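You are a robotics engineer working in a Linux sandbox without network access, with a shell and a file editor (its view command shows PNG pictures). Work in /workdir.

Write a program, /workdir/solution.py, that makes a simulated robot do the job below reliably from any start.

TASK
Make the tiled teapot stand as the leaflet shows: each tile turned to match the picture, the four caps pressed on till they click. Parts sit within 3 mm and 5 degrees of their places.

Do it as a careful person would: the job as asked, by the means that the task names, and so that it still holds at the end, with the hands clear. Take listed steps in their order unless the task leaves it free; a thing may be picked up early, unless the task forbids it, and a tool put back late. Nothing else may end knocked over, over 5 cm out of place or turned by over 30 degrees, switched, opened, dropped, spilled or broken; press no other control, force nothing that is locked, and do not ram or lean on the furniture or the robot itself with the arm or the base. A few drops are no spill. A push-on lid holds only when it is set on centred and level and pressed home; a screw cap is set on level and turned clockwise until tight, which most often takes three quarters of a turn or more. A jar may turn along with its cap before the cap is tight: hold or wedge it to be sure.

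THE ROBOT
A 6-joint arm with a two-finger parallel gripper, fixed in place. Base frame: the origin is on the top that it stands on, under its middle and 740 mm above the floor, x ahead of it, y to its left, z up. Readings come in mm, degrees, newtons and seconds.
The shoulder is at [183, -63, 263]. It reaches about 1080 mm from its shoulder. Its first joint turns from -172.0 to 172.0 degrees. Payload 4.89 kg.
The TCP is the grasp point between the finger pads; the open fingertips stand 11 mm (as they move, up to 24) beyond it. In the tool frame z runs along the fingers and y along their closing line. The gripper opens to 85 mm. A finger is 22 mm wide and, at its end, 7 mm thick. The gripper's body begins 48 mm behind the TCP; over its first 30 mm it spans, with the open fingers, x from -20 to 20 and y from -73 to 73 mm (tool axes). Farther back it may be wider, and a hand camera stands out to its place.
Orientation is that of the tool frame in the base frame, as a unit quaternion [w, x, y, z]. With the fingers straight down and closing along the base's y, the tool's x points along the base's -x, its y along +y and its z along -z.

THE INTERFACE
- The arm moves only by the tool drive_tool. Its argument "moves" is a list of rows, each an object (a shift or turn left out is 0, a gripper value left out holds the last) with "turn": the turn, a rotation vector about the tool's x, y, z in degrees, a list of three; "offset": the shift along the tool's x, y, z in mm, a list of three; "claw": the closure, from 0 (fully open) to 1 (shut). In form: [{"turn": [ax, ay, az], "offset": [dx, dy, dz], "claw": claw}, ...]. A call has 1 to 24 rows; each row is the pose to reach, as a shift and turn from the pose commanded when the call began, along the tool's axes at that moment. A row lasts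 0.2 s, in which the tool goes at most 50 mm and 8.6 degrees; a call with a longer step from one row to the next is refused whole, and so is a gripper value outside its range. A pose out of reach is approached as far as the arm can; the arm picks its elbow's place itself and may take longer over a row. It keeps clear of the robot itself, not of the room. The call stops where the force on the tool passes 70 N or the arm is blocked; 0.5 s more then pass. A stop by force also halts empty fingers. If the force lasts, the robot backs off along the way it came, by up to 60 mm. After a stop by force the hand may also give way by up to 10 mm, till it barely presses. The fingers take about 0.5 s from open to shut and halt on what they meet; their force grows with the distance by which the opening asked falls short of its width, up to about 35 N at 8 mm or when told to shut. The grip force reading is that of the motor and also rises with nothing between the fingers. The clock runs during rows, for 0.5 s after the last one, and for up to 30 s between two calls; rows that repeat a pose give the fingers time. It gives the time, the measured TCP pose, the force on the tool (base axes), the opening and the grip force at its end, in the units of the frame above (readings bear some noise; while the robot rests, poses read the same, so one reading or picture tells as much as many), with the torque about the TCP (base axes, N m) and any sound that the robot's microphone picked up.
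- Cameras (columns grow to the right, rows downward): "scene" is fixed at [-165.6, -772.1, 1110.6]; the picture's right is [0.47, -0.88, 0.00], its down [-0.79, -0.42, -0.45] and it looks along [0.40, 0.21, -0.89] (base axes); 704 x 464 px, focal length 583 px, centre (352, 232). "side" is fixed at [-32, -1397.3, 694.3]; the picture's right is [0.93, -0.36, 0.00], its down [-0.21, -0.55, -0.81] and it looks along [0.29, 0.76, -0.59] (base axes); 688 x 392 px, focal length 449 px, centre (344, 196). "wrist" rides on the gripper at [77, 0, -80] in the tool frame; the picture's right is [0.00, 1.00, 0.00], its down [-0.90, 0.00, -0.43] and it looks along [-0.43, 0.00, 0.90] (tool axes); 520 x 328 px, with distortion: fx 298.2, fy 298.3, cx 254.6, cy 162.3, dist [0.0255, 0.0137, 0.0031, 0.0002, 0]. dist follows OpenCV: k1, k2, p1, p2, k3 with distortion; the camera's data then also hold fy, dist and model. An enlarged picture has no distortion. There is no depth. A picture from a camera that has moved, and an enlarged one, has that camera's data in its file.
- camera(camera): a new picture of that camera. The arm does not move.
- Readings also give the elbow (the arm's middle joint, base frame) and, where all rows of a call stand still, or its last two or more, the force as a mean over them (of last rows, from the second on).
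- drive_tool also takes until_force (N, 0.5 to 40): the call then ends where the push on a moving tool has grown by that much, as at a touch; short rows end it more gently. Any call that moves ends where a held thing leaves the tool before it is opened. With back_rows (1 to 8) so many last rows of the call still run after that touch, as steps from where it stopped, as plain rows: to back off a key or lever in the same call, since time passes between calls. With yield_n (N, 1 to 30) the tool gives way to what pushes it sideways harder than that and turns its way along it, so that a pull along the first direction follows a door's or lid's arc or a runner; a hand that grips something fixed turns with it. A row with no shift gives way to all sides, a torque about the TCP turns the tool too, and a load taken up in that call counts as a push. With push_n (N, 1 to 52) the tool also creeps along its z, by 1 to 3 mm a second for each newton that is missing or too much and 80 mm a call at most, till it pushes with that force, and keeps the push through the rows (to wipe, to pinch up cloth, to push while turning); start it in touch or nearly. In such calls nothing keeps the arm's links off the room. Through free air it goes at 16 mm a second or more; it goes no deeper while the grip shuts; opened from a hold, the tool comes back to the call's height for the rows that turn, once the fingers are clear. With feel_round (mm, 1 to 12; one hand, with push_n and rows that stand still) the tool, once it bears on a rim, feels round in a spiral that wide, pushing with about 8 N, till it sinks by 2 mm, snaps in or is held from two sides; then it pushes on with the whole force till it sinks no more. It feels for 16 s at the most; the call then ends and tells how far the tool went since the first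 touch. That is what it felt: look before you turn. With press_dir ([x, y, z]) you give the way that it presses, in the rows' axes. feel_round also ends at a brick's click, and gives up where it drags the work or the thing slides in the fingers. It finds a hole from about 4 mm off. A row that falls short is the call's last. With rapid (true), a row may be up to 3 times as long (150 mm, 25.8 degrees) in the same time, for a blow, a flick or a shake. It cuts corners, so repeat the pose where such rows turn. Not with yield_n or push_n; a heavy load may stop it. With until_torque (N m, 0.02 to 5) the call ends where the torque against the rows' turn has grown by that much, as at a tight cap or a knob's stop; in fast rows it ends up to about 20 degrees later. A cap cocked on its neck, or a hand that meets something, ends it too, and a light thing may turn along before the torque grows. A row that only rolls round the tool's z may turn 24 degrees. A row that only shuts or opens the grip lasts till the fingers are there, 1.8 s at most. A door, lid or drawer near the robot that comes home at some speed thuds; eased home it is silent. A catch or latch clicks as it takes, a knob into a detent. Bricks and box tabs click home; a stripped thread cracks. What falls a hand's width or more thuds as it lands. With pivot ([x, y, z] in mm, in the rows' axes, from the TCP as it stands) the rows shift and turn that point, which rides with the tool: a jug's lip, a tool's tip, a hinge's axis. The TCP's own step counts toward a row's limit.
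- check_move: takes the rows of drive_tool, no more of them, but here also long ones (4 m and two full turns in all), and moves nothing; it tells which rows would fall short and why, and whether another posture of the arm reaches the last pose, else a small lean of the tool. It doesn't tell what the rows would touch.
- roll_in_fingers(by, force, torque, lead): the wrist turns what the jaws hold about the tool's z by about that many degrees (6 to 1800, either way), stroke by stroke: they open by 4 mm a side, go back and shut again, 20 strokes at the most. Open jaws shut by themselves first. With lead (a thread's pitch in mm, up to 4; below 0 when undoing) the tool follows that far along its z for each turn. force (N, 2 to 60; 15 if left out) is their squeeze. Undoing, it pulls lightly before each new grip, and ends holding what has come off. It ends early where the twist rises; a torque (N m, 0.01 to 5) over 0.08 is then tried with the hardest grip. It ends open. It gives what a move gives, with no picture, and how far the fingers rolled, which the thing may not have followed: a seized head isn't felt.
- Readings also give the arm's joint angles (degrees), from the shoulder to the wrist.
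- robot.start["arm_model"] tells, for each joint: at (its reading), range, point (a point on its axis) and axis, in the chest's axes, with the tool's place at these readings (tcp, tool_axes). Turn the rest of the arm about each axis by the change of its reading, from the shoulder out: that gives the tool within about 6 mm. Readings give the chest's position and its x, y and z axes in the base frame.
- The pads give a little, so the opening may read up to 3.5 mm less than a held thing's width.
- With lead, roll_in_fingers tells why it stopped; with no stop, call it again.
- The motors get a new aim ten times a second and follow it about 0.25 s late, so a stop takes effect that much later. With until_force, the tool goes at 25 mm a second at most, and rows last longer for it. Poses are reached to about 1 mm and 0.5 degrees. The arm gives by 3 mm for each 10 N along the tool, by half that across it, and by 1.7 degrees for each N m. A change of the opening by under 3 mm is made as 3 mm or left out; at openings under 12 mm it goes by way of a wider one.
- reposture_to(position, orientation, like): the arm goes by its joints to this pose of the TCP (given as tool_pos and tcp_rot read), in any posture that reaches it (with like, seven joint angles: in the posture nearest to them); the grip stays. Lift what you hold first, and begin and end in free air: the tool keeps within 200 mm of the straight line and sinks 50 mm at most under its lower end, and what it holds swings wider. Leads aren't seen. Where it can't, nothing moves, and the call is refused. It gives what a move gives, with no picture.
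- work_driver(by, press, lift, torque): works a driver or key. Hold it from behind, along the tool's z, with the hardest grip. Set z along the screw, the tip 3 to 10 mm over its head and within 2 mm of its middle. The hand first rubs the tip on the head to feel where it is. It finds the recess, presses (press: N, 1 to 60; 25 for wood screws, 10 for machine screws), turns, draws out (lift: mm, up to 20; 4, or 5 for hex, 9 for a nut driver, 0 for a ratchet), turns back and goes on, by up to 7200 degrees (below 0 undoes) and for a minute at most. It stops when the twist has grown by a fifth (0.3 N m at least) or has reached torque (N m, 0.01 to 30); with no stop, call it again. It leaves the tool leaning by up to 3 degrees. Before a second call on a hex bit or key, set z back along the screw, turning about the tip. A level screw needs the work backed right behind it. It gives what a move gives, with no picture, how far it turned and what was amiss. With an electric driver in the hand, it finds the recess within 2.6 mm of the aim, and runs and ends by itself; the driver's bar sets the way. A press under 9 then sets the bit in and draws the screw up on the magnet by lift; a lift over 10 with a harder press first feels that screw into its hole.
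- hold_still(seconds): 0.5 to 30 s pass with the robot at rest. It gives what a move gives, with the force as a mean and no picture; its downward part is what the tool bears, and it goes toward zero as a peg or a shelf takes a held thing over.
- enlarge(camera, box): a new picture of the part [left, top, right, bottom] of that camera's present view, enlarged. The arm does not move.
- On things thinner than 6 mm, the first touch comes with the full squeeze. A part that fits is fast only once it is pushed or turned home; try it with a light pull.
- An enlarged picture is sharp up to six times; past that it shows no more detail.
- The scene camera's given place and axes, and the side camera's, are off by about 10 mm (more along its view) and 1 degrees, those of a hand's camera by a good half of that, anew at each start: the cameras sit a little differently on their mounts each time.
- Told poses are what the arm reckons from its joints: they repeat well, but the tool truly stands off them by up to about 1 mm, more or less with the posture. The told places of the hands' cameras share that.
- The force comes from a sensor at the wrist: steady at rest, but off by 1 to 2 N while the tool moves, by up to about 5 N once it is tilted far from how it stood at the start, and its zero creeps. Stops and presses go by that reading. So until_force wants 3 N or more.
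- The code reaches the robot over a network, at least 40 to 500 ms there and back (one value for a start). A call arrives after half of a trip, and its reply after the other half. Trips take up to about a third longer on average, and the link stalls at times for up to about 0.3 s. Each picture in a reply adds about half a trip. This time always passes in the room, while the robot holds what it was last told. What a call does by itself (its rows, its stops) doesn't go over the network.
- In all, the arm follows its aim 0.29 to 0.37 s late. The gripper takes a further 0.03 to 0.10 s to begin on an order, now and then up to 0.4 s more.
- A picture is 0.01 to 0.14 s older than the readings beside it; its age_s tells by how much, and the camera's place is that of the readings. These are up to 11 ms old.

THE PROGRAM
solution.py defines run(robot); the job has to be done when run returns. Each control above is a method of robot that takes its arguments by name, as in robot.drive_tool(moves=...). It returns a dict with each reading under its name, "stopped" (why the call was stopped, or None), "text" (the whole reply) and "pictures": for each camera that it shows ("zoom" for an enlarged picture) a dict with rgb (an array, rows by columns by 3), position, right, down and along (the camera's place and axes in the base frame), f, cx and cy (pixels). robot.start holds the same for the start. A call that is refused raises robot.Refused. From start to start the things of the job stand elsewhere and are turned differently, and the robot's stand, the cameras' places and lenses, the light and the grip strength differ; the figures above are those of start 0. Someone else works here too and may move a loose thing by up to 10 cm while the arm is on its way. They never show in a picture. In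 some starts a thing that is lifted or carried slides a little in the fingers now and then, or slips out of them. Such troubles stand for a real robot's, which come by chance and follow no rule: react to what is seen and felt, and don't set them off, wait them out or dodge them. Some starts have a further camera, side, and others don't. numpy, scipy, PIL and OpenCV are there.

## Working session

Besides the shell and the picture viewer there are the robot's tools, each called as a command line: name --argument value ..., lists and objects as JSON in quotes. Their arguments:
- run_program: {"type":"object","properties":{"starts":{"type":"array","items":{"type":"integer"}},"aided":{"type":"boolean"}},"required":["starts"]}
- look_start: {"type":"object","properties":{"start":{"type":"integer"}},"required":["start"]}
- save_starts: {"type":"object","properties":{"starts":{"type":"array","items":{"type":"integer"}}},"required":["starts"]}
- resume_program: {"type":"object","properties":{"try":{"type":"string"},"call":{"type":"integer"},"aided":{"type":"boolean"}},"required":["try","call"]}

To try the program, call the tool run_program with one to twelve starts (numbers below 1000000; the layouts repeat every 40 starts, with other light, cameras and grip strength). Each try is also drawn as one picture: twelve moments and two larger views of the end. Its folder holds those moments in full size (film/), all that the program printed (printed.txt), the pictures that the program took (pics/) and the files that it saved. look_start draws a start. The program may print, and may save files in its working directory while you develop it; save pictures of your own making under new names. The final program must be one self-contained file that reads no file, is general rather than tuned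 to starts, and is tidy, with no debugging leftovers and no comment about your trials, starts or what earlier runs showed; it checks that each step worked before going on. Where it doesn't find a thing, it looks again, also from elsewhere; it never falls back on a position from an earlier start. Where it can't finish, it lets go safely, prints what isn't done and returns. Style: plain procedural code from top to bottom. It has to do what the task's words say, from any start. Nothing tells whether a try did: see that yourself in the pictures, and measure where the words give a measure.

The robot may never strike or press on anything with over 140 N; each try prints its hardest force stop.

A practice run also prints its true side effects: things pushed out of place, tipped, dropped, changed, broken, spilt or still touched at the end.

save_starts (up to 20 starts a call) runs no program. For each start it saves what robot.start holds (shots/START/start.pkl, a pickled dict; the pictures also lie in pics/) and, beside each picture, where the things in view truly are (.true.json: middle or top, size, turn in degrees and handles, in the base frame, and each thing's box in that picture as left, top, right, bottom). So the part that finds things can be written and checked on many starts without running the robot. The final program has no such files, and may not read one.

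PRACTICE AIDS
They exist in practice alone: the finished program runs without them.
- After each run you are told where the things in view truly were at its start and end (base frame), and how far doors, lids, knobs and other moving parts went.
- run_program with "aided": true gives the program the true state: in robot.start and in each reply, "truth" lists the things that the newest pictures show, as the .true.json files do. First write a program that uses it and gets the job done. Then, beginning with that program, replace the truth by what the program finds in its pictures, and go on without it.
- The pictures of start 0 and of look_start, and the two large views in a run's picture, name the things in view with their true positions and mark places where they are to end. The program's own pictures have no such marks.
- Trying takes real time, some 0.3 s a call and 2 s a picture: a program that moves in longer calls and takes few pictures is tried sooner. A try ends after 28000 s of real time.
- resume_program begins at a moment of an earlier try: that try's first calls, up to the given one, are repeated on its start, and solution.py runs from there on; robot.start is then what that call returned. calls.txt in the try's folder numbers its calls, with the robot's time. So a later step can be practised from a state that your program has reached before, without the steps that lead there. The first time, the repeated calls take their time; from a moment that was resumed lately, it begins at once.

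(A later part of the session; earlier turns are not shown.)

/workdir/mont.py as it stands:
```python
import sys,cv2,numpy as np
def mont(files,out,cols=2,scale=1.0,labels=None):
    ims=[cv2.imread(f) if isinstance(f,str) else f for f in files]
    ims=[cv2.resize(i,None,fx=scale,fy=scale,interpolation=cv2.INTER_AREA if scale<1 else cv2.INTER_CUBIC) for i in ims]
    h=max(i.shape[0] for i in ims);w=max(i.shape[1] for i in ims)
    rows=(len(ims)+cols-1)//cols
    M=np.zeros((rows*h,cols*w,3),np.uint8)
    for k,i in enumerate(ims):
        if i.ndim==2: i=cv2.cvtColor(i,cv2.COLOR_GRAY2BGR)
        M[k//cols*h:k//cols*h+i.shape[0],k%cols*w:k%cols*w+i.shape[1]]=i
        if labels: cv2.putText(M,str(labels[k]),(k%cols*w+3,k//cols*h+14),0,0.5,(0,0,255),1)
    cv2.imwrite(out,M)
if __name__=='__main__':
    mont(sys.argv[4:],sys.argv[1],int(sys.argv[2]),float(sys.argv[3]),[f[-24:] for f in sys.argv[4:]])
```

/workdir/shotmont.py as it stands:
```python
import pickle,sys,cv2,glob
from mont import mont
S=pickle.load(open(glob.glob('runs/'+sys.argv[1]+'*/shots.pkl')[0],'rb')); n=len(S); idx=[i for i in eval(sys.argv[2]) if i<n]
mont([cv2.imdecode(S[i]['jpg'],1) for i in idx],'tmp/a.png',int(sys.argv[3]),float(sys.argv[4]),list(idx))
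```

View /workdir/start0/pics/000_scene.png

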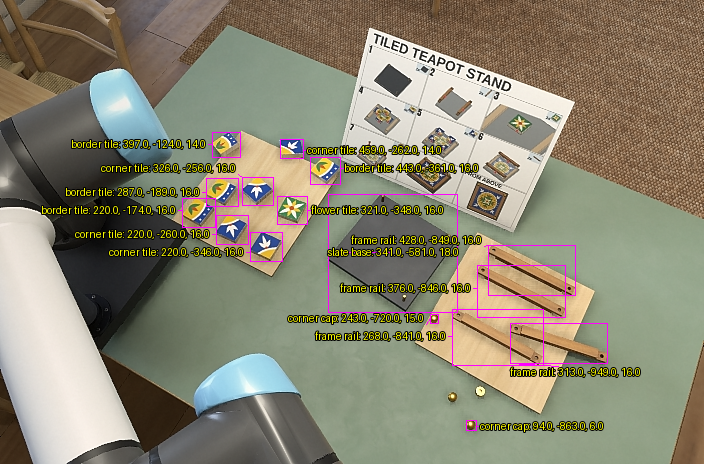

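```bash
cd /workdir && for r in runs/007_* runs/008_*; do echo $r; cat $r/log.txt | cut -c1-170 | head -8; python -c "
import pickle,sys
from collections import Counter
S=pickle.load(open('$r/shots.pkl','rb'));print(Counter(s['tag'] for s in S), S[0]['truth'] is not None)"; done; cat ba.py | head -120
```

```text
runs/007_start0
Counter({'survey': 8, 'basez': 4, 'base': 2}) True
runs/007_start8
Counter({'survey': 8, 'basez': 8, 'base': 3}) True
runs/008_start1
[   0|  0] check: every row is in reach
[  15|  5] check: would fall short: row 4, 5, 6, 7 (row 4: the arm would meet the robot's body; short by 38.0 mm and 7.0 degrees; no clear posture reaches the last pose f
[  15|  5] check: would fall short: row 4, 5, 6, 7 (row 4: the arm would meet the robot's body; short by 27.0 mm and 5.0 degrees; no clear posture reaches the last pose f
[  15|  5] check: would fall short: row 5, 6, 7, 8, 9, 10, 11 (row 5: the arm would meet the robot's body; short by 3.0 mm and 2.0 degrees; no clear posture reaches the l
[  15|  5] check: would fall short: row 6, 7, 8, 9, 10 (row 6: the arm would meet the robot's body; short by 14.0 mm and 7.0 degrees; no clear posture reaches the last po
[  15|  5] check: would fall short: row 7, 8, 9, 10, 11 (row 7: the arm would meet the robot's body; short by 6.0 mm and 0.0 degrees; no clear posture reaches the last po
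[  15|  5] check: would fall short: row 7, 8, 9, 10 (row 7: the arm would meet the robot's body; short by 19.0 mm and 0.0 degrees; no clear posture reaches the last pose 
[  15|  5] check: would fall short: row 4, 5, 6, 7, 8, 9, 10, 11 (row 4: the arm would meet the robot's body; short by 29.0 mm and 2.0 degrees; no clear posture reaches t
Counter({'survey': 8, 'basez': 8, 'base': 4}) True
runs/008_start11
[   0|  0] check: every row is in reach
[  19|  6] check: would fall short: row 1, 2, 3, 4, 5, 6, 7 (row 1: the arm would meet the robot's body; short by 7.0 mm and 1.0 degrees; no clear posture reaches the las
[  19|  6] check: would fall short: row 1, 2, 3, 4, 5, 6, 7 (row 1: the arm would meet the robot's body; short by 4.0 mm and 1.0 degrees; no clear posture reaches the las
[  19|  6] check: would fall short: row 1, 2, 3, 4, 5, 6, 7, 8, 9, 10, 11 (row 1: the arm would meet the robot's body; short by 7.0 mm and 0.0 degrees; no clear posture r
[  19|  6] check: would fall short: row 1, 2, 3, 4, 5, 6, 7, 8, 9, 10 (row 1: the arm would meet the robot's body; short by 8.0 mm and 0.0 degrees; no clear posture reach
[  19|  6] check: would fall short: row 3, 4, 5, 6, 7, 8, 9, 10, 11 (row 3: the arm would meet the robot's body; short by 12.0 mm and 6.0 degrees; no clear posture reache
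[  19|  6] check: would fall short: row 3, 4, 5, 6, 7, 8, 9, 10 (row 3: the arm would meet the robot's body; short by 14.0 mm and 7.0 degrees; no clear posture reaches th
[  19|  6] check: would fall short: row 1, 2, 3, 4, 5, 6, 7, 8, 9, 10, 11 (row 1: the arm would meet the robot's body; short by 7.0 mm and 0.0 degrees; no clear posture r
Counter({'survey': 10, 'basez': 8, 'base': 4}) True
runs/008_start15
[   0|  0] check: every row is in reach
Counter({'survey': 9, 'basez': 8, 'base': 4}) True
runs/008_start17
[   0|  0] check: every row is in reach
[   3|  1] check: would fall short: row 5, 6, 7, 8 (row 5: the arm would meet the robot's body; short by 18.0 mm and 1.0 degrees; no clear posture reaches the last pose f
[   3|  1] check: would fall short: row 5, 6, 7, 8 (row 5: the arm would meet the robot's body; short by 19.0 mm and 1.0 degrees; no clear posture reaches the last pose f
[   3|  1] check: would fall short: row 5, 6, 7, 8 (row 5: the arm would meet the robot's body; short by 18.0 mm and 2.0 degrees; no clear posture reaches the last pose f
[   3|  1] check: would fall short: row 5, 6, 7, 8 (row 5: the arm would meet the robot's body; short by 19.0 mm and 2.0 degrees; no clear posture reaches the last pose f
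[   3|  1] check: would fall short: row 5, 6, 7, 8 (row 5: the arm would meet the robot's body; short by 18.0 mm and 0.0 degrees; no clear posture reaches the last pose f
[   3|  1] check: would fall short: row 5, 6, 7, 8 (row 5: the arm would meet the robot's body; short by 19.0 mm and 0.0 degrees; no clear posture reaches the last pose f
[   3|  1] check: would fall short: row 5, 6, 7, 8 (row 5: the arm would meet the robot's body; short by 18.0 mm and 2.0 degrees; no clear posture reaches the last pose f
Counter({'basez': 8, 'survey': 7, 'base': 4}) True
runs/008_start19
[   0|  0] check: every row is in reach
[  23|  8] check: would fall short: row 16, 17, 18, 19, 20 (row 16: the arm would meet the robot's body; short by 39.0 mm and 4.0 degrees; no clear posture reaches the la
[  23|  8] check: would fall short: row 15, 16, 17, 18 (row 15: the arm would meet the robot's body; short by 30.0 mm and 3.0 degrees; no clear posture reaches the last p
[  23|  8] check: would fall short: row 17, 18, 19, 20, 21 (row 17: the arm would meet the robot's body; short by 35.0 mm and 0.0 degrees; no clear posture reaches the la
[  23|  8] check: would fall short: row 17, 18, 19, 20 (row 17: the arm would meet the robot's body; short by 29.0 mm and 0.0 degrees; no clear posture reaches the last p
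[  23|  8] check: would fall short: row 16, 17, 18, 19, 20 (row 16: the arm would meet the robot's body; short by 36.0 mm and 0.0 degrees; no clear posture reaches the la
[  23|  8] check: would fall short: row 17, 18, 19, 20 (row 17: the arm would meet the robot's body; short by 29.0 mm and 0.0 degrees; no clear posture reaches the last p
[  23|  8] check: would fall short: row 16, 17, 18, 19, 20, 21, 22 (row 16: the arm would meet the robot's body; short by 22.0 mm and 6.0 degrees; no clear posture reache
Counter({'survey': 8, 'basez': 8, 'base': 4}) True
runs/008_start46
[   0|  0] check: every row is in reach
[  24|  6] check: would fall short: row 9, 10, 11, 12, 13 (row 9: the arm would meet the robot's body; short by 7.0 mm and 1.0 degrees; no clear posture reaches the last 
[  24|  6] check: would fall short: row 11, 12, 13 (row 11: the arm would meet the robot's body; short by 30.0 mm and 6.0 degrees; no clear posture reaches the last pose 
[  24|  6] check: would fall short: row 16, 17, 18, 19, 20 (row 16: the arm would meet the robot's body; short by 3.0 mm and 0.0 degrees; no clear posture reaches the las
[  24|  6] check: would fall short: row 17, 18, 19 (row 17: the arm would meet the robot's body; short by 24.0 mm and 0.0 degrees; no clear posture reaches the last pose 
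[  24|  6] check: would fall short: row 16, 17, 18, 19, 20 (row 16: the arm would meet the robot's body; short by 3.0 mm and 0.0 degrees; no clear posture reaches the las
[  24|  6] check: would fall short: row 17, 18, 19 (row 17: the arm would meet the robot's body; short by 24.0 mm and 0.0 degrees; no clear posture reaches the last pose 
[  24|  6] check: would fall short: row 12, 13, 14, 15, 16, 17, 18, 19, 20 (row 12: the arm would meet the robot's body; short by 14.0 mm and 7.0 degrees; no clear postur
Counter({'survey': 8, 'basez': 8, 'base': 4}) True
runs/008_start5
[   0|  0] check: every row is in reach
[  10|  4] check: would fall short: row 3, 4, 5, 6, 7 (row 3: the arm would meet the robot's body; short by 34.0 mm and 6.0 degrees; no clear posture reaches the last pos
[  10|  4] check: would fall short: row 3, 4, 5, 6, 7 (row 3: the arm would meet the robot's body; short by 30.0 mm and 6.0 degrees; no clear posture reaches the last pos
[  10|  4] check: would fall short: row 3, 4, 5, 6, 7, 8, 9, 10, 11 (row 3: the arm would meet the robot's body; short by 6.0 mm and 3.0 degrees; no clear posture reaches
[  10|  4] check: would fall short: row 3, 4, 5, 6, 7, 8, 9, 10 (row 3: the arm would meet the robot's body; short by 7.0 mm and 3.0 degrees; no clear posture reaches the
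[  10|  4] check: would fall short: row 6, 7, 8, 9, 10, 11 (row 6: the arm would meet the robot's body; short by 8.0 mm and 4.0 degrees; no clear posture reaches the last
[  10|  4] check: would fall short: row 6, 7, 8, 9, 10 (row 6: the arm would meet the robot's body; short by 19.0 mm and 5.0 degrees; no clear posture reaches the last po
[  10|  4] check: would fall short: row 3, 4, 5, 6, 7, 8, 9, 10, 11 (row 3: the arm would meet the robot's body; short by 31.0 mm and 0.0 degrees; no clear posture reache
Counter({'basez': 8, 'survey': 7, 'base': 4}) True
runs/008_start9
[   0|  0] check: every row is in reach
[  18|  5] check: would fall short: row 4, 5, 6, 7 (row 4: the arm would meet the robot's body; short by 36.0 mm and 7.0 degrees; no clear posture reaches the last pose f
[  18|  5] check: would fall short: row 4, 5, 6, 7 (row 4: the arm would meet the robot's body; short by 24.0 mm and 5.0 degrees; no clear posture reaches the last pose f
[  18|  5] check: would fall short: row 6, 7, 8, 9, 10, 11 (row 6: the arm would meet the robot's body; short by 14.0 mm and 7.0 degrees; no clear posture reaches the las
[  18|  5] check: would fall short: row 6, 7, 8, 9, 10 (row 6: the arm would meet the robot's body; short by 12.0 mm and 6.0 degrees; no clear posture reaches the last po
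[  18|  5] check: would fall short: row 7, 8, 9, 10, 11 (row 7: the arm would meet the robot's body; short by 3.0 mm and 0.0 degrees; no clear posture reaches the last po
[  18|  5] check: would fall short: row 7, 8, 9, 10 (row 7: the arm would meet the robot's body; short by 18.0 mm and 0.0 degrees; no clear posture reaches the last pose 
[  18|  5] check: would fall short: row 4, 5, 6, 7, 8, 9, 10, 11 (row 4: the arm would meet the robot's body; short by 26.0 mm and 2.0 degrees; no clear posture reaches t
Counter({'survey': 8, 'basez': 4, 'base': 3}) True
import pickle,numpy as np,cv2,sys
from scipy.spatial.transform import Rotation as Ro
from scipy.optimize import least_squares
from scipy.ndimage import gaussian_filter1d
from mont import mont
np.set_printoptions(precision=3,suppress=True,linewidth=160)
def step(v):
    T=np.eye(4);T[:3,:3]=Ro.from_rotvec(v[3:6],degrees=True).as_matrix();T[:3,3]=v[:3];return T
def told(p):
    C=np.eye(4);C[:3,:3]=Ro.from_matrix(np.array([p["right"],p["down"],p["along"]]).T).as_matrix();C[:3,3]=p["position"];return C
def tr(T,P): return P@T[:3,:3].T+T[:3,3]
def proj(p,M,P,off=(0,0),fs=0):
    Q=tr(M,P);return Q[:,:2]/Q[:,2:]*p['f']*(1+fs)+[p['cx']+off[0],p['cy']+off[1]]
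def search(p,uv,n,rng,feat):
    k=int(max(4,rng)); t=np.arange(-k-3,k+3.01,0.5)
    X=(uv[:,None]+t[None,:,None]*n[:,None]).astype(np.float32)
    h,w=p['rgb'].shape[:2]
    ok=((X>=1)&(X<[w-2,h-2])).all((1,2))
    S=cv2.remap(cv2.GaussianBlur(p["rgb"].astype(np.float32)**2.2,(0,0),0.8)**(1/2.2),X[...,0],X[...,1],cv2.INTER_LINEAR)
    F=feat(S); g=-gaussian_filter1d(F,2,axis=1,order=1); g[:,:7]=0;g[:,-7:]=0
    i=g.argmax(1); r=np.arange(len(i)); i=np.clip(i,7,len(t)-8)
    J=i[:,None]+np.arange(-7,8); W=S[r[:,None],J]**2.2; d=W[:,0]-W[:,-1]
    q=((W-W[:,-1:])*d[:,None]).sum(2)/((d*d).sum(1)[:,None]+1e-6)
    gq=np.maximum(-np.diff(q,axis=1),0)**2
    pos=t[i]+(gq*(np.arange(-7,7)+.5)*.5).sum(1)/(gq.sum(1)+1e-9)
    return pos,np.where(ok,g[r,i],0),W
def line(a,b,n,skip=0.03):
    s=np.linspace(skip,1-skip,n)[:,None];a=np.array(a,float);b=np.array(b,float);return a+(b-a)*s
slate=lambda S:-(S[...,1]-(S[...,0]+S[...,2])/2)/(S.mean(-1)+10)
brass=lambda S:((S[...,1]+S[...,0])/2-S[...,2])/(S.mean(-1)+10)
def base_edges(eye,d):
    H,Z,Pn,r=d[:4];P=[];N=[];F=[]
    for k in range(4):
        R=Ro.from_euler('z',90*k,degrees=True).as_matrix()
        if (R.T@eye)[0]<96:
            L=line([H-.8,-H,Z-.8],[H-.8,H,Z-.8],120)@R.T; n=np.cross(R[:,1],eye-L);n/=np.linalg.norm(n,axis=1)[:,None]
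            P.append(L+.8*n);N.append(n);F+=[0]*120
        L=line([Pn,Pn,16],[Pn,Pn,34],12)@R.T
        for s in(-1,1):
            n=s*np.cross([0,0,1],eye-line([82,82,16],[82,82,34],12)@R.T);n/=np.linalg.norm(n,axis=1)[:,None]
            P.append(L+r*n);N.append(n);F+=[1]*12
    return np.vstack(P),np.vstack(N),np.array(F)
if __name__=='__main__':
    S=pickle.load(open('runs/006_start16/shots.pkl','rb'))
    V=[p for p in S if p['tag']=='base']
    x=np.r_[np.zeros(6),330,-537,0,0,0,-86,97,14,82,3,-.5,-.5,0,np.zeros(21)]
    def MM(x,i): 
        C=told(V[i]);C[:3,3]+=x[19+3*(i//5):22+3*(i//5)]
        return np.linalg.inv(C@step(x[:6]))@step(x[6:12])
    for rng in(10,10,4,2,1,.6,.6):
        obs=[];ims=[]
        for i,p in enumerate(V):
            if (rng>5)==bool(i%5): continue
            M=MM(x,i);eye=np.linalg.inv(M)[:3,3];P,N,F=base_edges(eye,x[12:])
            uv=proj(p,M,P,x[16:18],x[18]);n=proj(p,M,P+.1*N,x[16:18],x[18])-uv;sc=np.linalg.norm(n,axis=1)*10;n/=sc[:,None]/10
            a=search(p,uv,n,rng*np.median(sc),slate);b=search(p,uv,n,rng*np.median(sc),brass)
            pos=np.where(F,b[0],a[0]);ok=np.where(F,b[1]>.05,a[1]>.012)
            obs.append((i,eye,ok,(uv+n*pos[:,None])[ok],n[ok],sc[ok]))
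        free=[0,1,2,3,4,5,6,7,11]+([8,14,15]+list(range(19,40)) if rng<3 else [])
        def res(y):
            z=x.copy();z[free]=y;out=[]
            for i,eye,ok,q,n,sc in obs:
                P=base_edges(eye,z[12:])[0][ok]
                out.append(((proj(V[i],MM(z,i),P,z[16:18],z[18])-q)*n).sum(1)/sc)
            return np.r_[np.concatenate(out),z[19:]*.2]
        r=least_squares(res,x[free],loss='soft_l1',f_scale=rng/8,x_scale='jac',max_nfev=25);x[free]=r.x
        print(rng,len(r.fun),np.median(abs(r.fun)).round(3),x[:19],x[18])
    print(x[19:].reshape(-1,3));np.save('tmp/cal16.npy',x)cat: runs/007_start0/log.txt: No such file or directory
cat: runs/007_start8/log.txt: No such file or directory
```

```bash
cd /workdir && python shotmont.py 008_start9 'range(12)' 3 0.8
```

```text
(no output)
```

View /workdir/tmp/a.png

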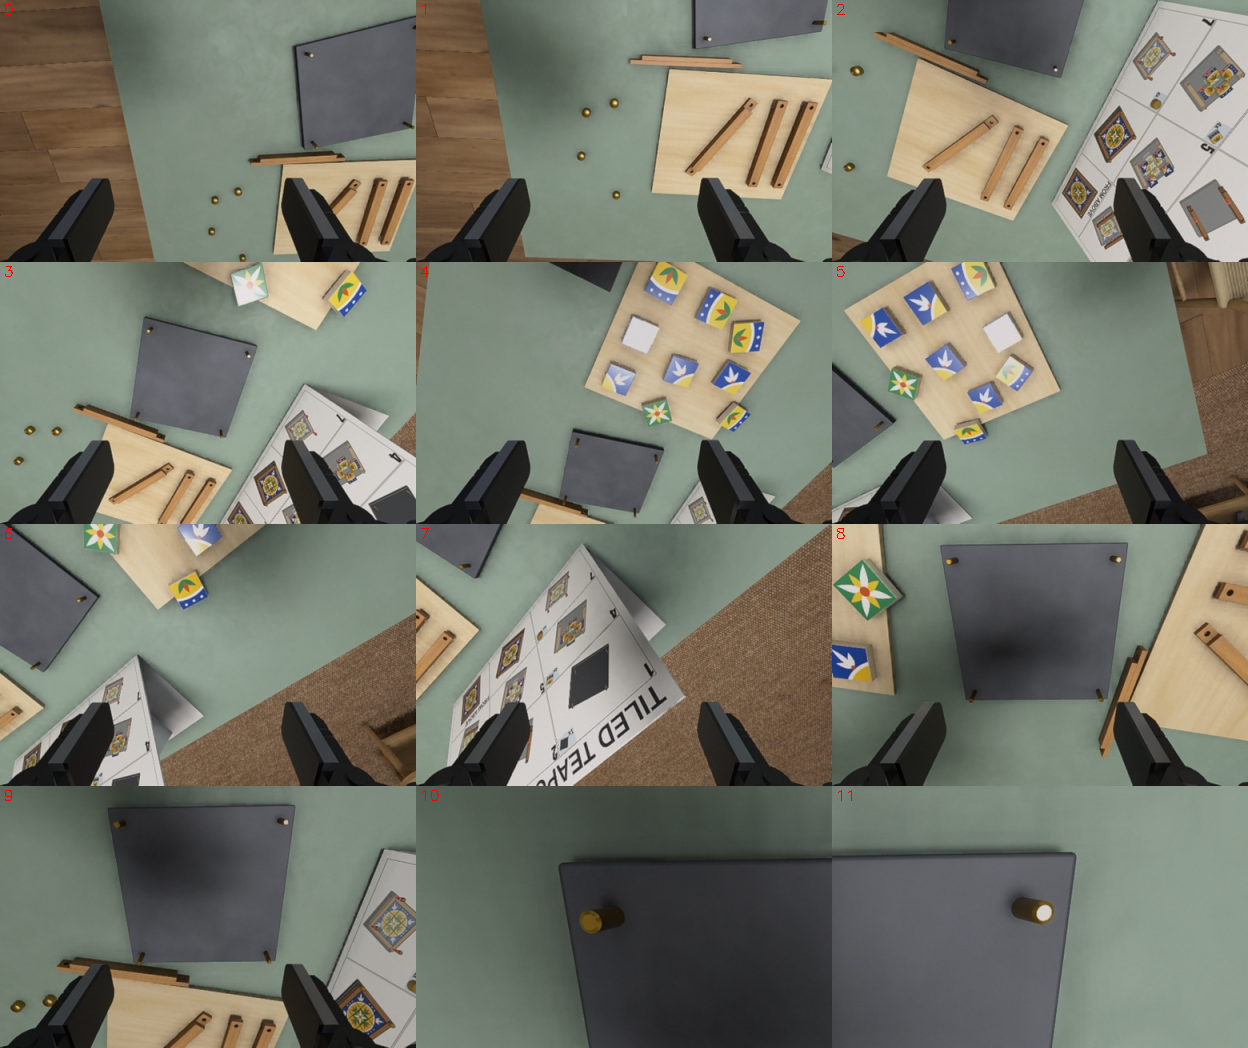

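```bash
cd /workdir && cat > tmp/m1.py <<'E'
import pickle,glob,cv2,sys
sys.path.insert(0,'.')
from mont import mont
import numpy as np
ims=[];lab=[]
for r in sorted(glob.glob('runs/00[78]_*')):
    S=pickle.load(open(r+'/shots.pkl','rb'))
    V=[s for s in S if s['tag']=='survey']
    def cnt(s,k): return sum(k in t['name'] for t in s['truth'] or [])
    for k in ('tile','rail'):
        s=max(V,key=lambda s:cnt(s,k)+ (0.3*cnt(s,'cap') if k=='rail' else 0))
        ims.append(cv2.imdecode(s['jpg'],1));lab.append(r[9:])
mont(ims,'tmp/a.png',4,0.7,lab)
print(V[0]['truth'][:2])
E
python tmp/m1.py
```

```text
[{'name': 'slate base', 'centre': [296.0, -566.0, 18.0], 'size': [194.0, 194.0, 36.0], 'yaw': -80.0, 'tilt': 0, 'foot_top_z': [0.0, 37.0]}, {'name': 'flower tile', 'centre': [314.0, -377.0, 16.0], 'size': [48.0, 48.0, 13.0], 'yaw': 42.0, 'tilt': 0, 'foot_top_z': [9.0, 22.0]}]
```

View /workdir/tmp/a.png

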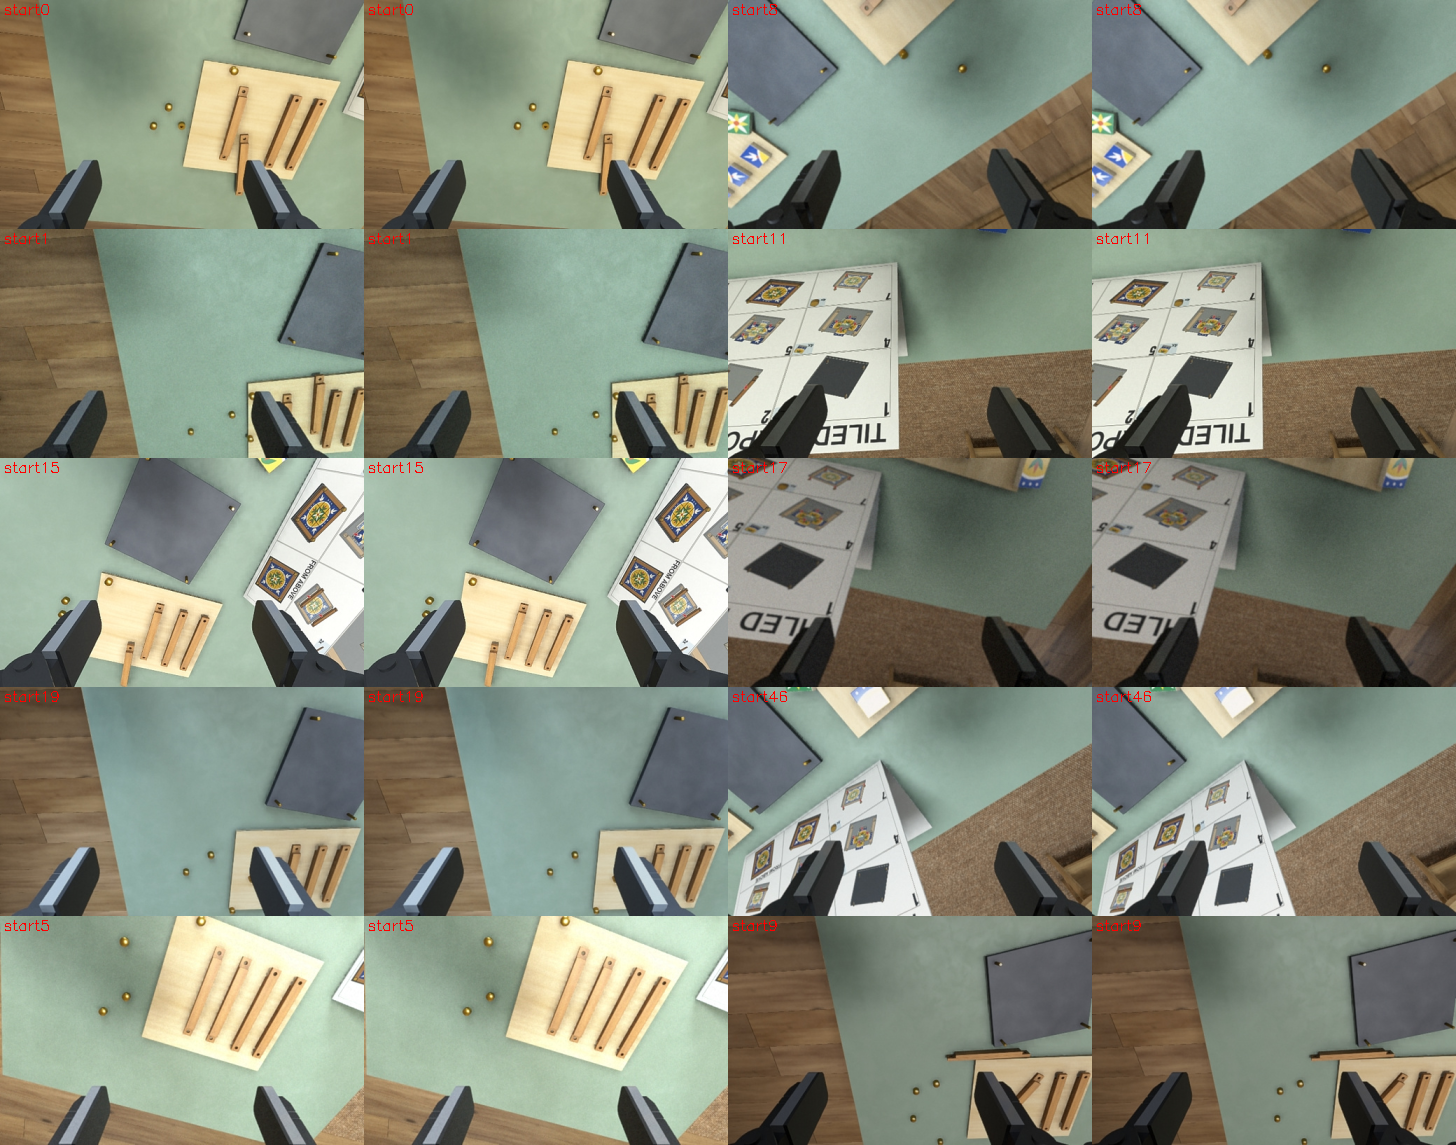

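```bash
cd /workdir && cat > tmp/m2.py <<'E'
import pickle,glob,cv2,sys
sys.path.insert(0,'.')
from mont import mont
S=pickle.load(open('runs/006_start16/shots.pkl','rb'))
print([(i,s['tag']) for i,s in enumerate(S) if s['tag'] not in('base',)])
S0=pickle.load(open('runs/003_start0/shots.pkl','rb'))
print([(i,s.get('tag')) for i,s in enumerate(S0)], S0[0].keys(), S[0].keys())
idx=[i for i,s in enumerate(S) if s['tag'] in('rail0','rail180','cap')]
mont([S[i]['rgb'][:,:,::-1] for i in idx[-14:]]+[S0[i]['rgb'][:,:,::-1] for i in range(7,13)],'tmp/a.png',4,0.65,idx[-14:]+list(range(7,13)))
E
python tmp/m2.py
```

```text
[(0, 'leaf'), (1, 'leaf'), (2, 'leaf'), (3, 'leaf'), (4, 'leaf'), (40, 'flower'), (41, 'flower'), (42, 'flower'), (43, 'flower'), (44, 'border'), (45, 'border'), (46, 'border'), (47, 'border'), (48, 'corner'), (49, 'corner'), (50, 'corner'), (51, 'corner'), (52, 'rail0'), (53, 'rail0'), (54, 'rail0'), (55, 'rail0'), (56, 'rail0'), (57, 'rail0'), (58, 'rail0'), (59, 'rail0'), (60, 'rail0'), (61, 'rail0'), (62, 'rail0'), (63, 'rail0'), (64, 'rail180'), (65, 'rail180'), (66, 'rail180'), (67, 'rail180'), (68, 'rail180'), (69, 'rail180'), (70, 'rail180'), (71, 'rail180'), (72, 'rail180'), (73, 'rail180'), (74, 'rail180'), (75, 'rail180'), (76, 'cap'), (77, 'cap'), (78, 'cap'), (79, 'cap')]
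[(0, None), (1, None), (2, None), (3, None), (4, None), (5, None), (6, None), (7, None), (8, None), (9, None), (10, None), (11, None), (12, None), (13, None), (14, None), (15, None), (16, None), (17, None)] dict_keys(['position', 'right', 'down', 'along', 'f', 'cx', 'cy', 'fy', 'dist', 'model', 'age_s', 'rgb', 'T', 'truth']) dict_keys(['position', 'right', 'down', 'along', 'f', 'cx', 'cy', 'age_s', 'rgb', 'T', 'cmd', 'truth', 'tag', 'box', 'grip'])
```

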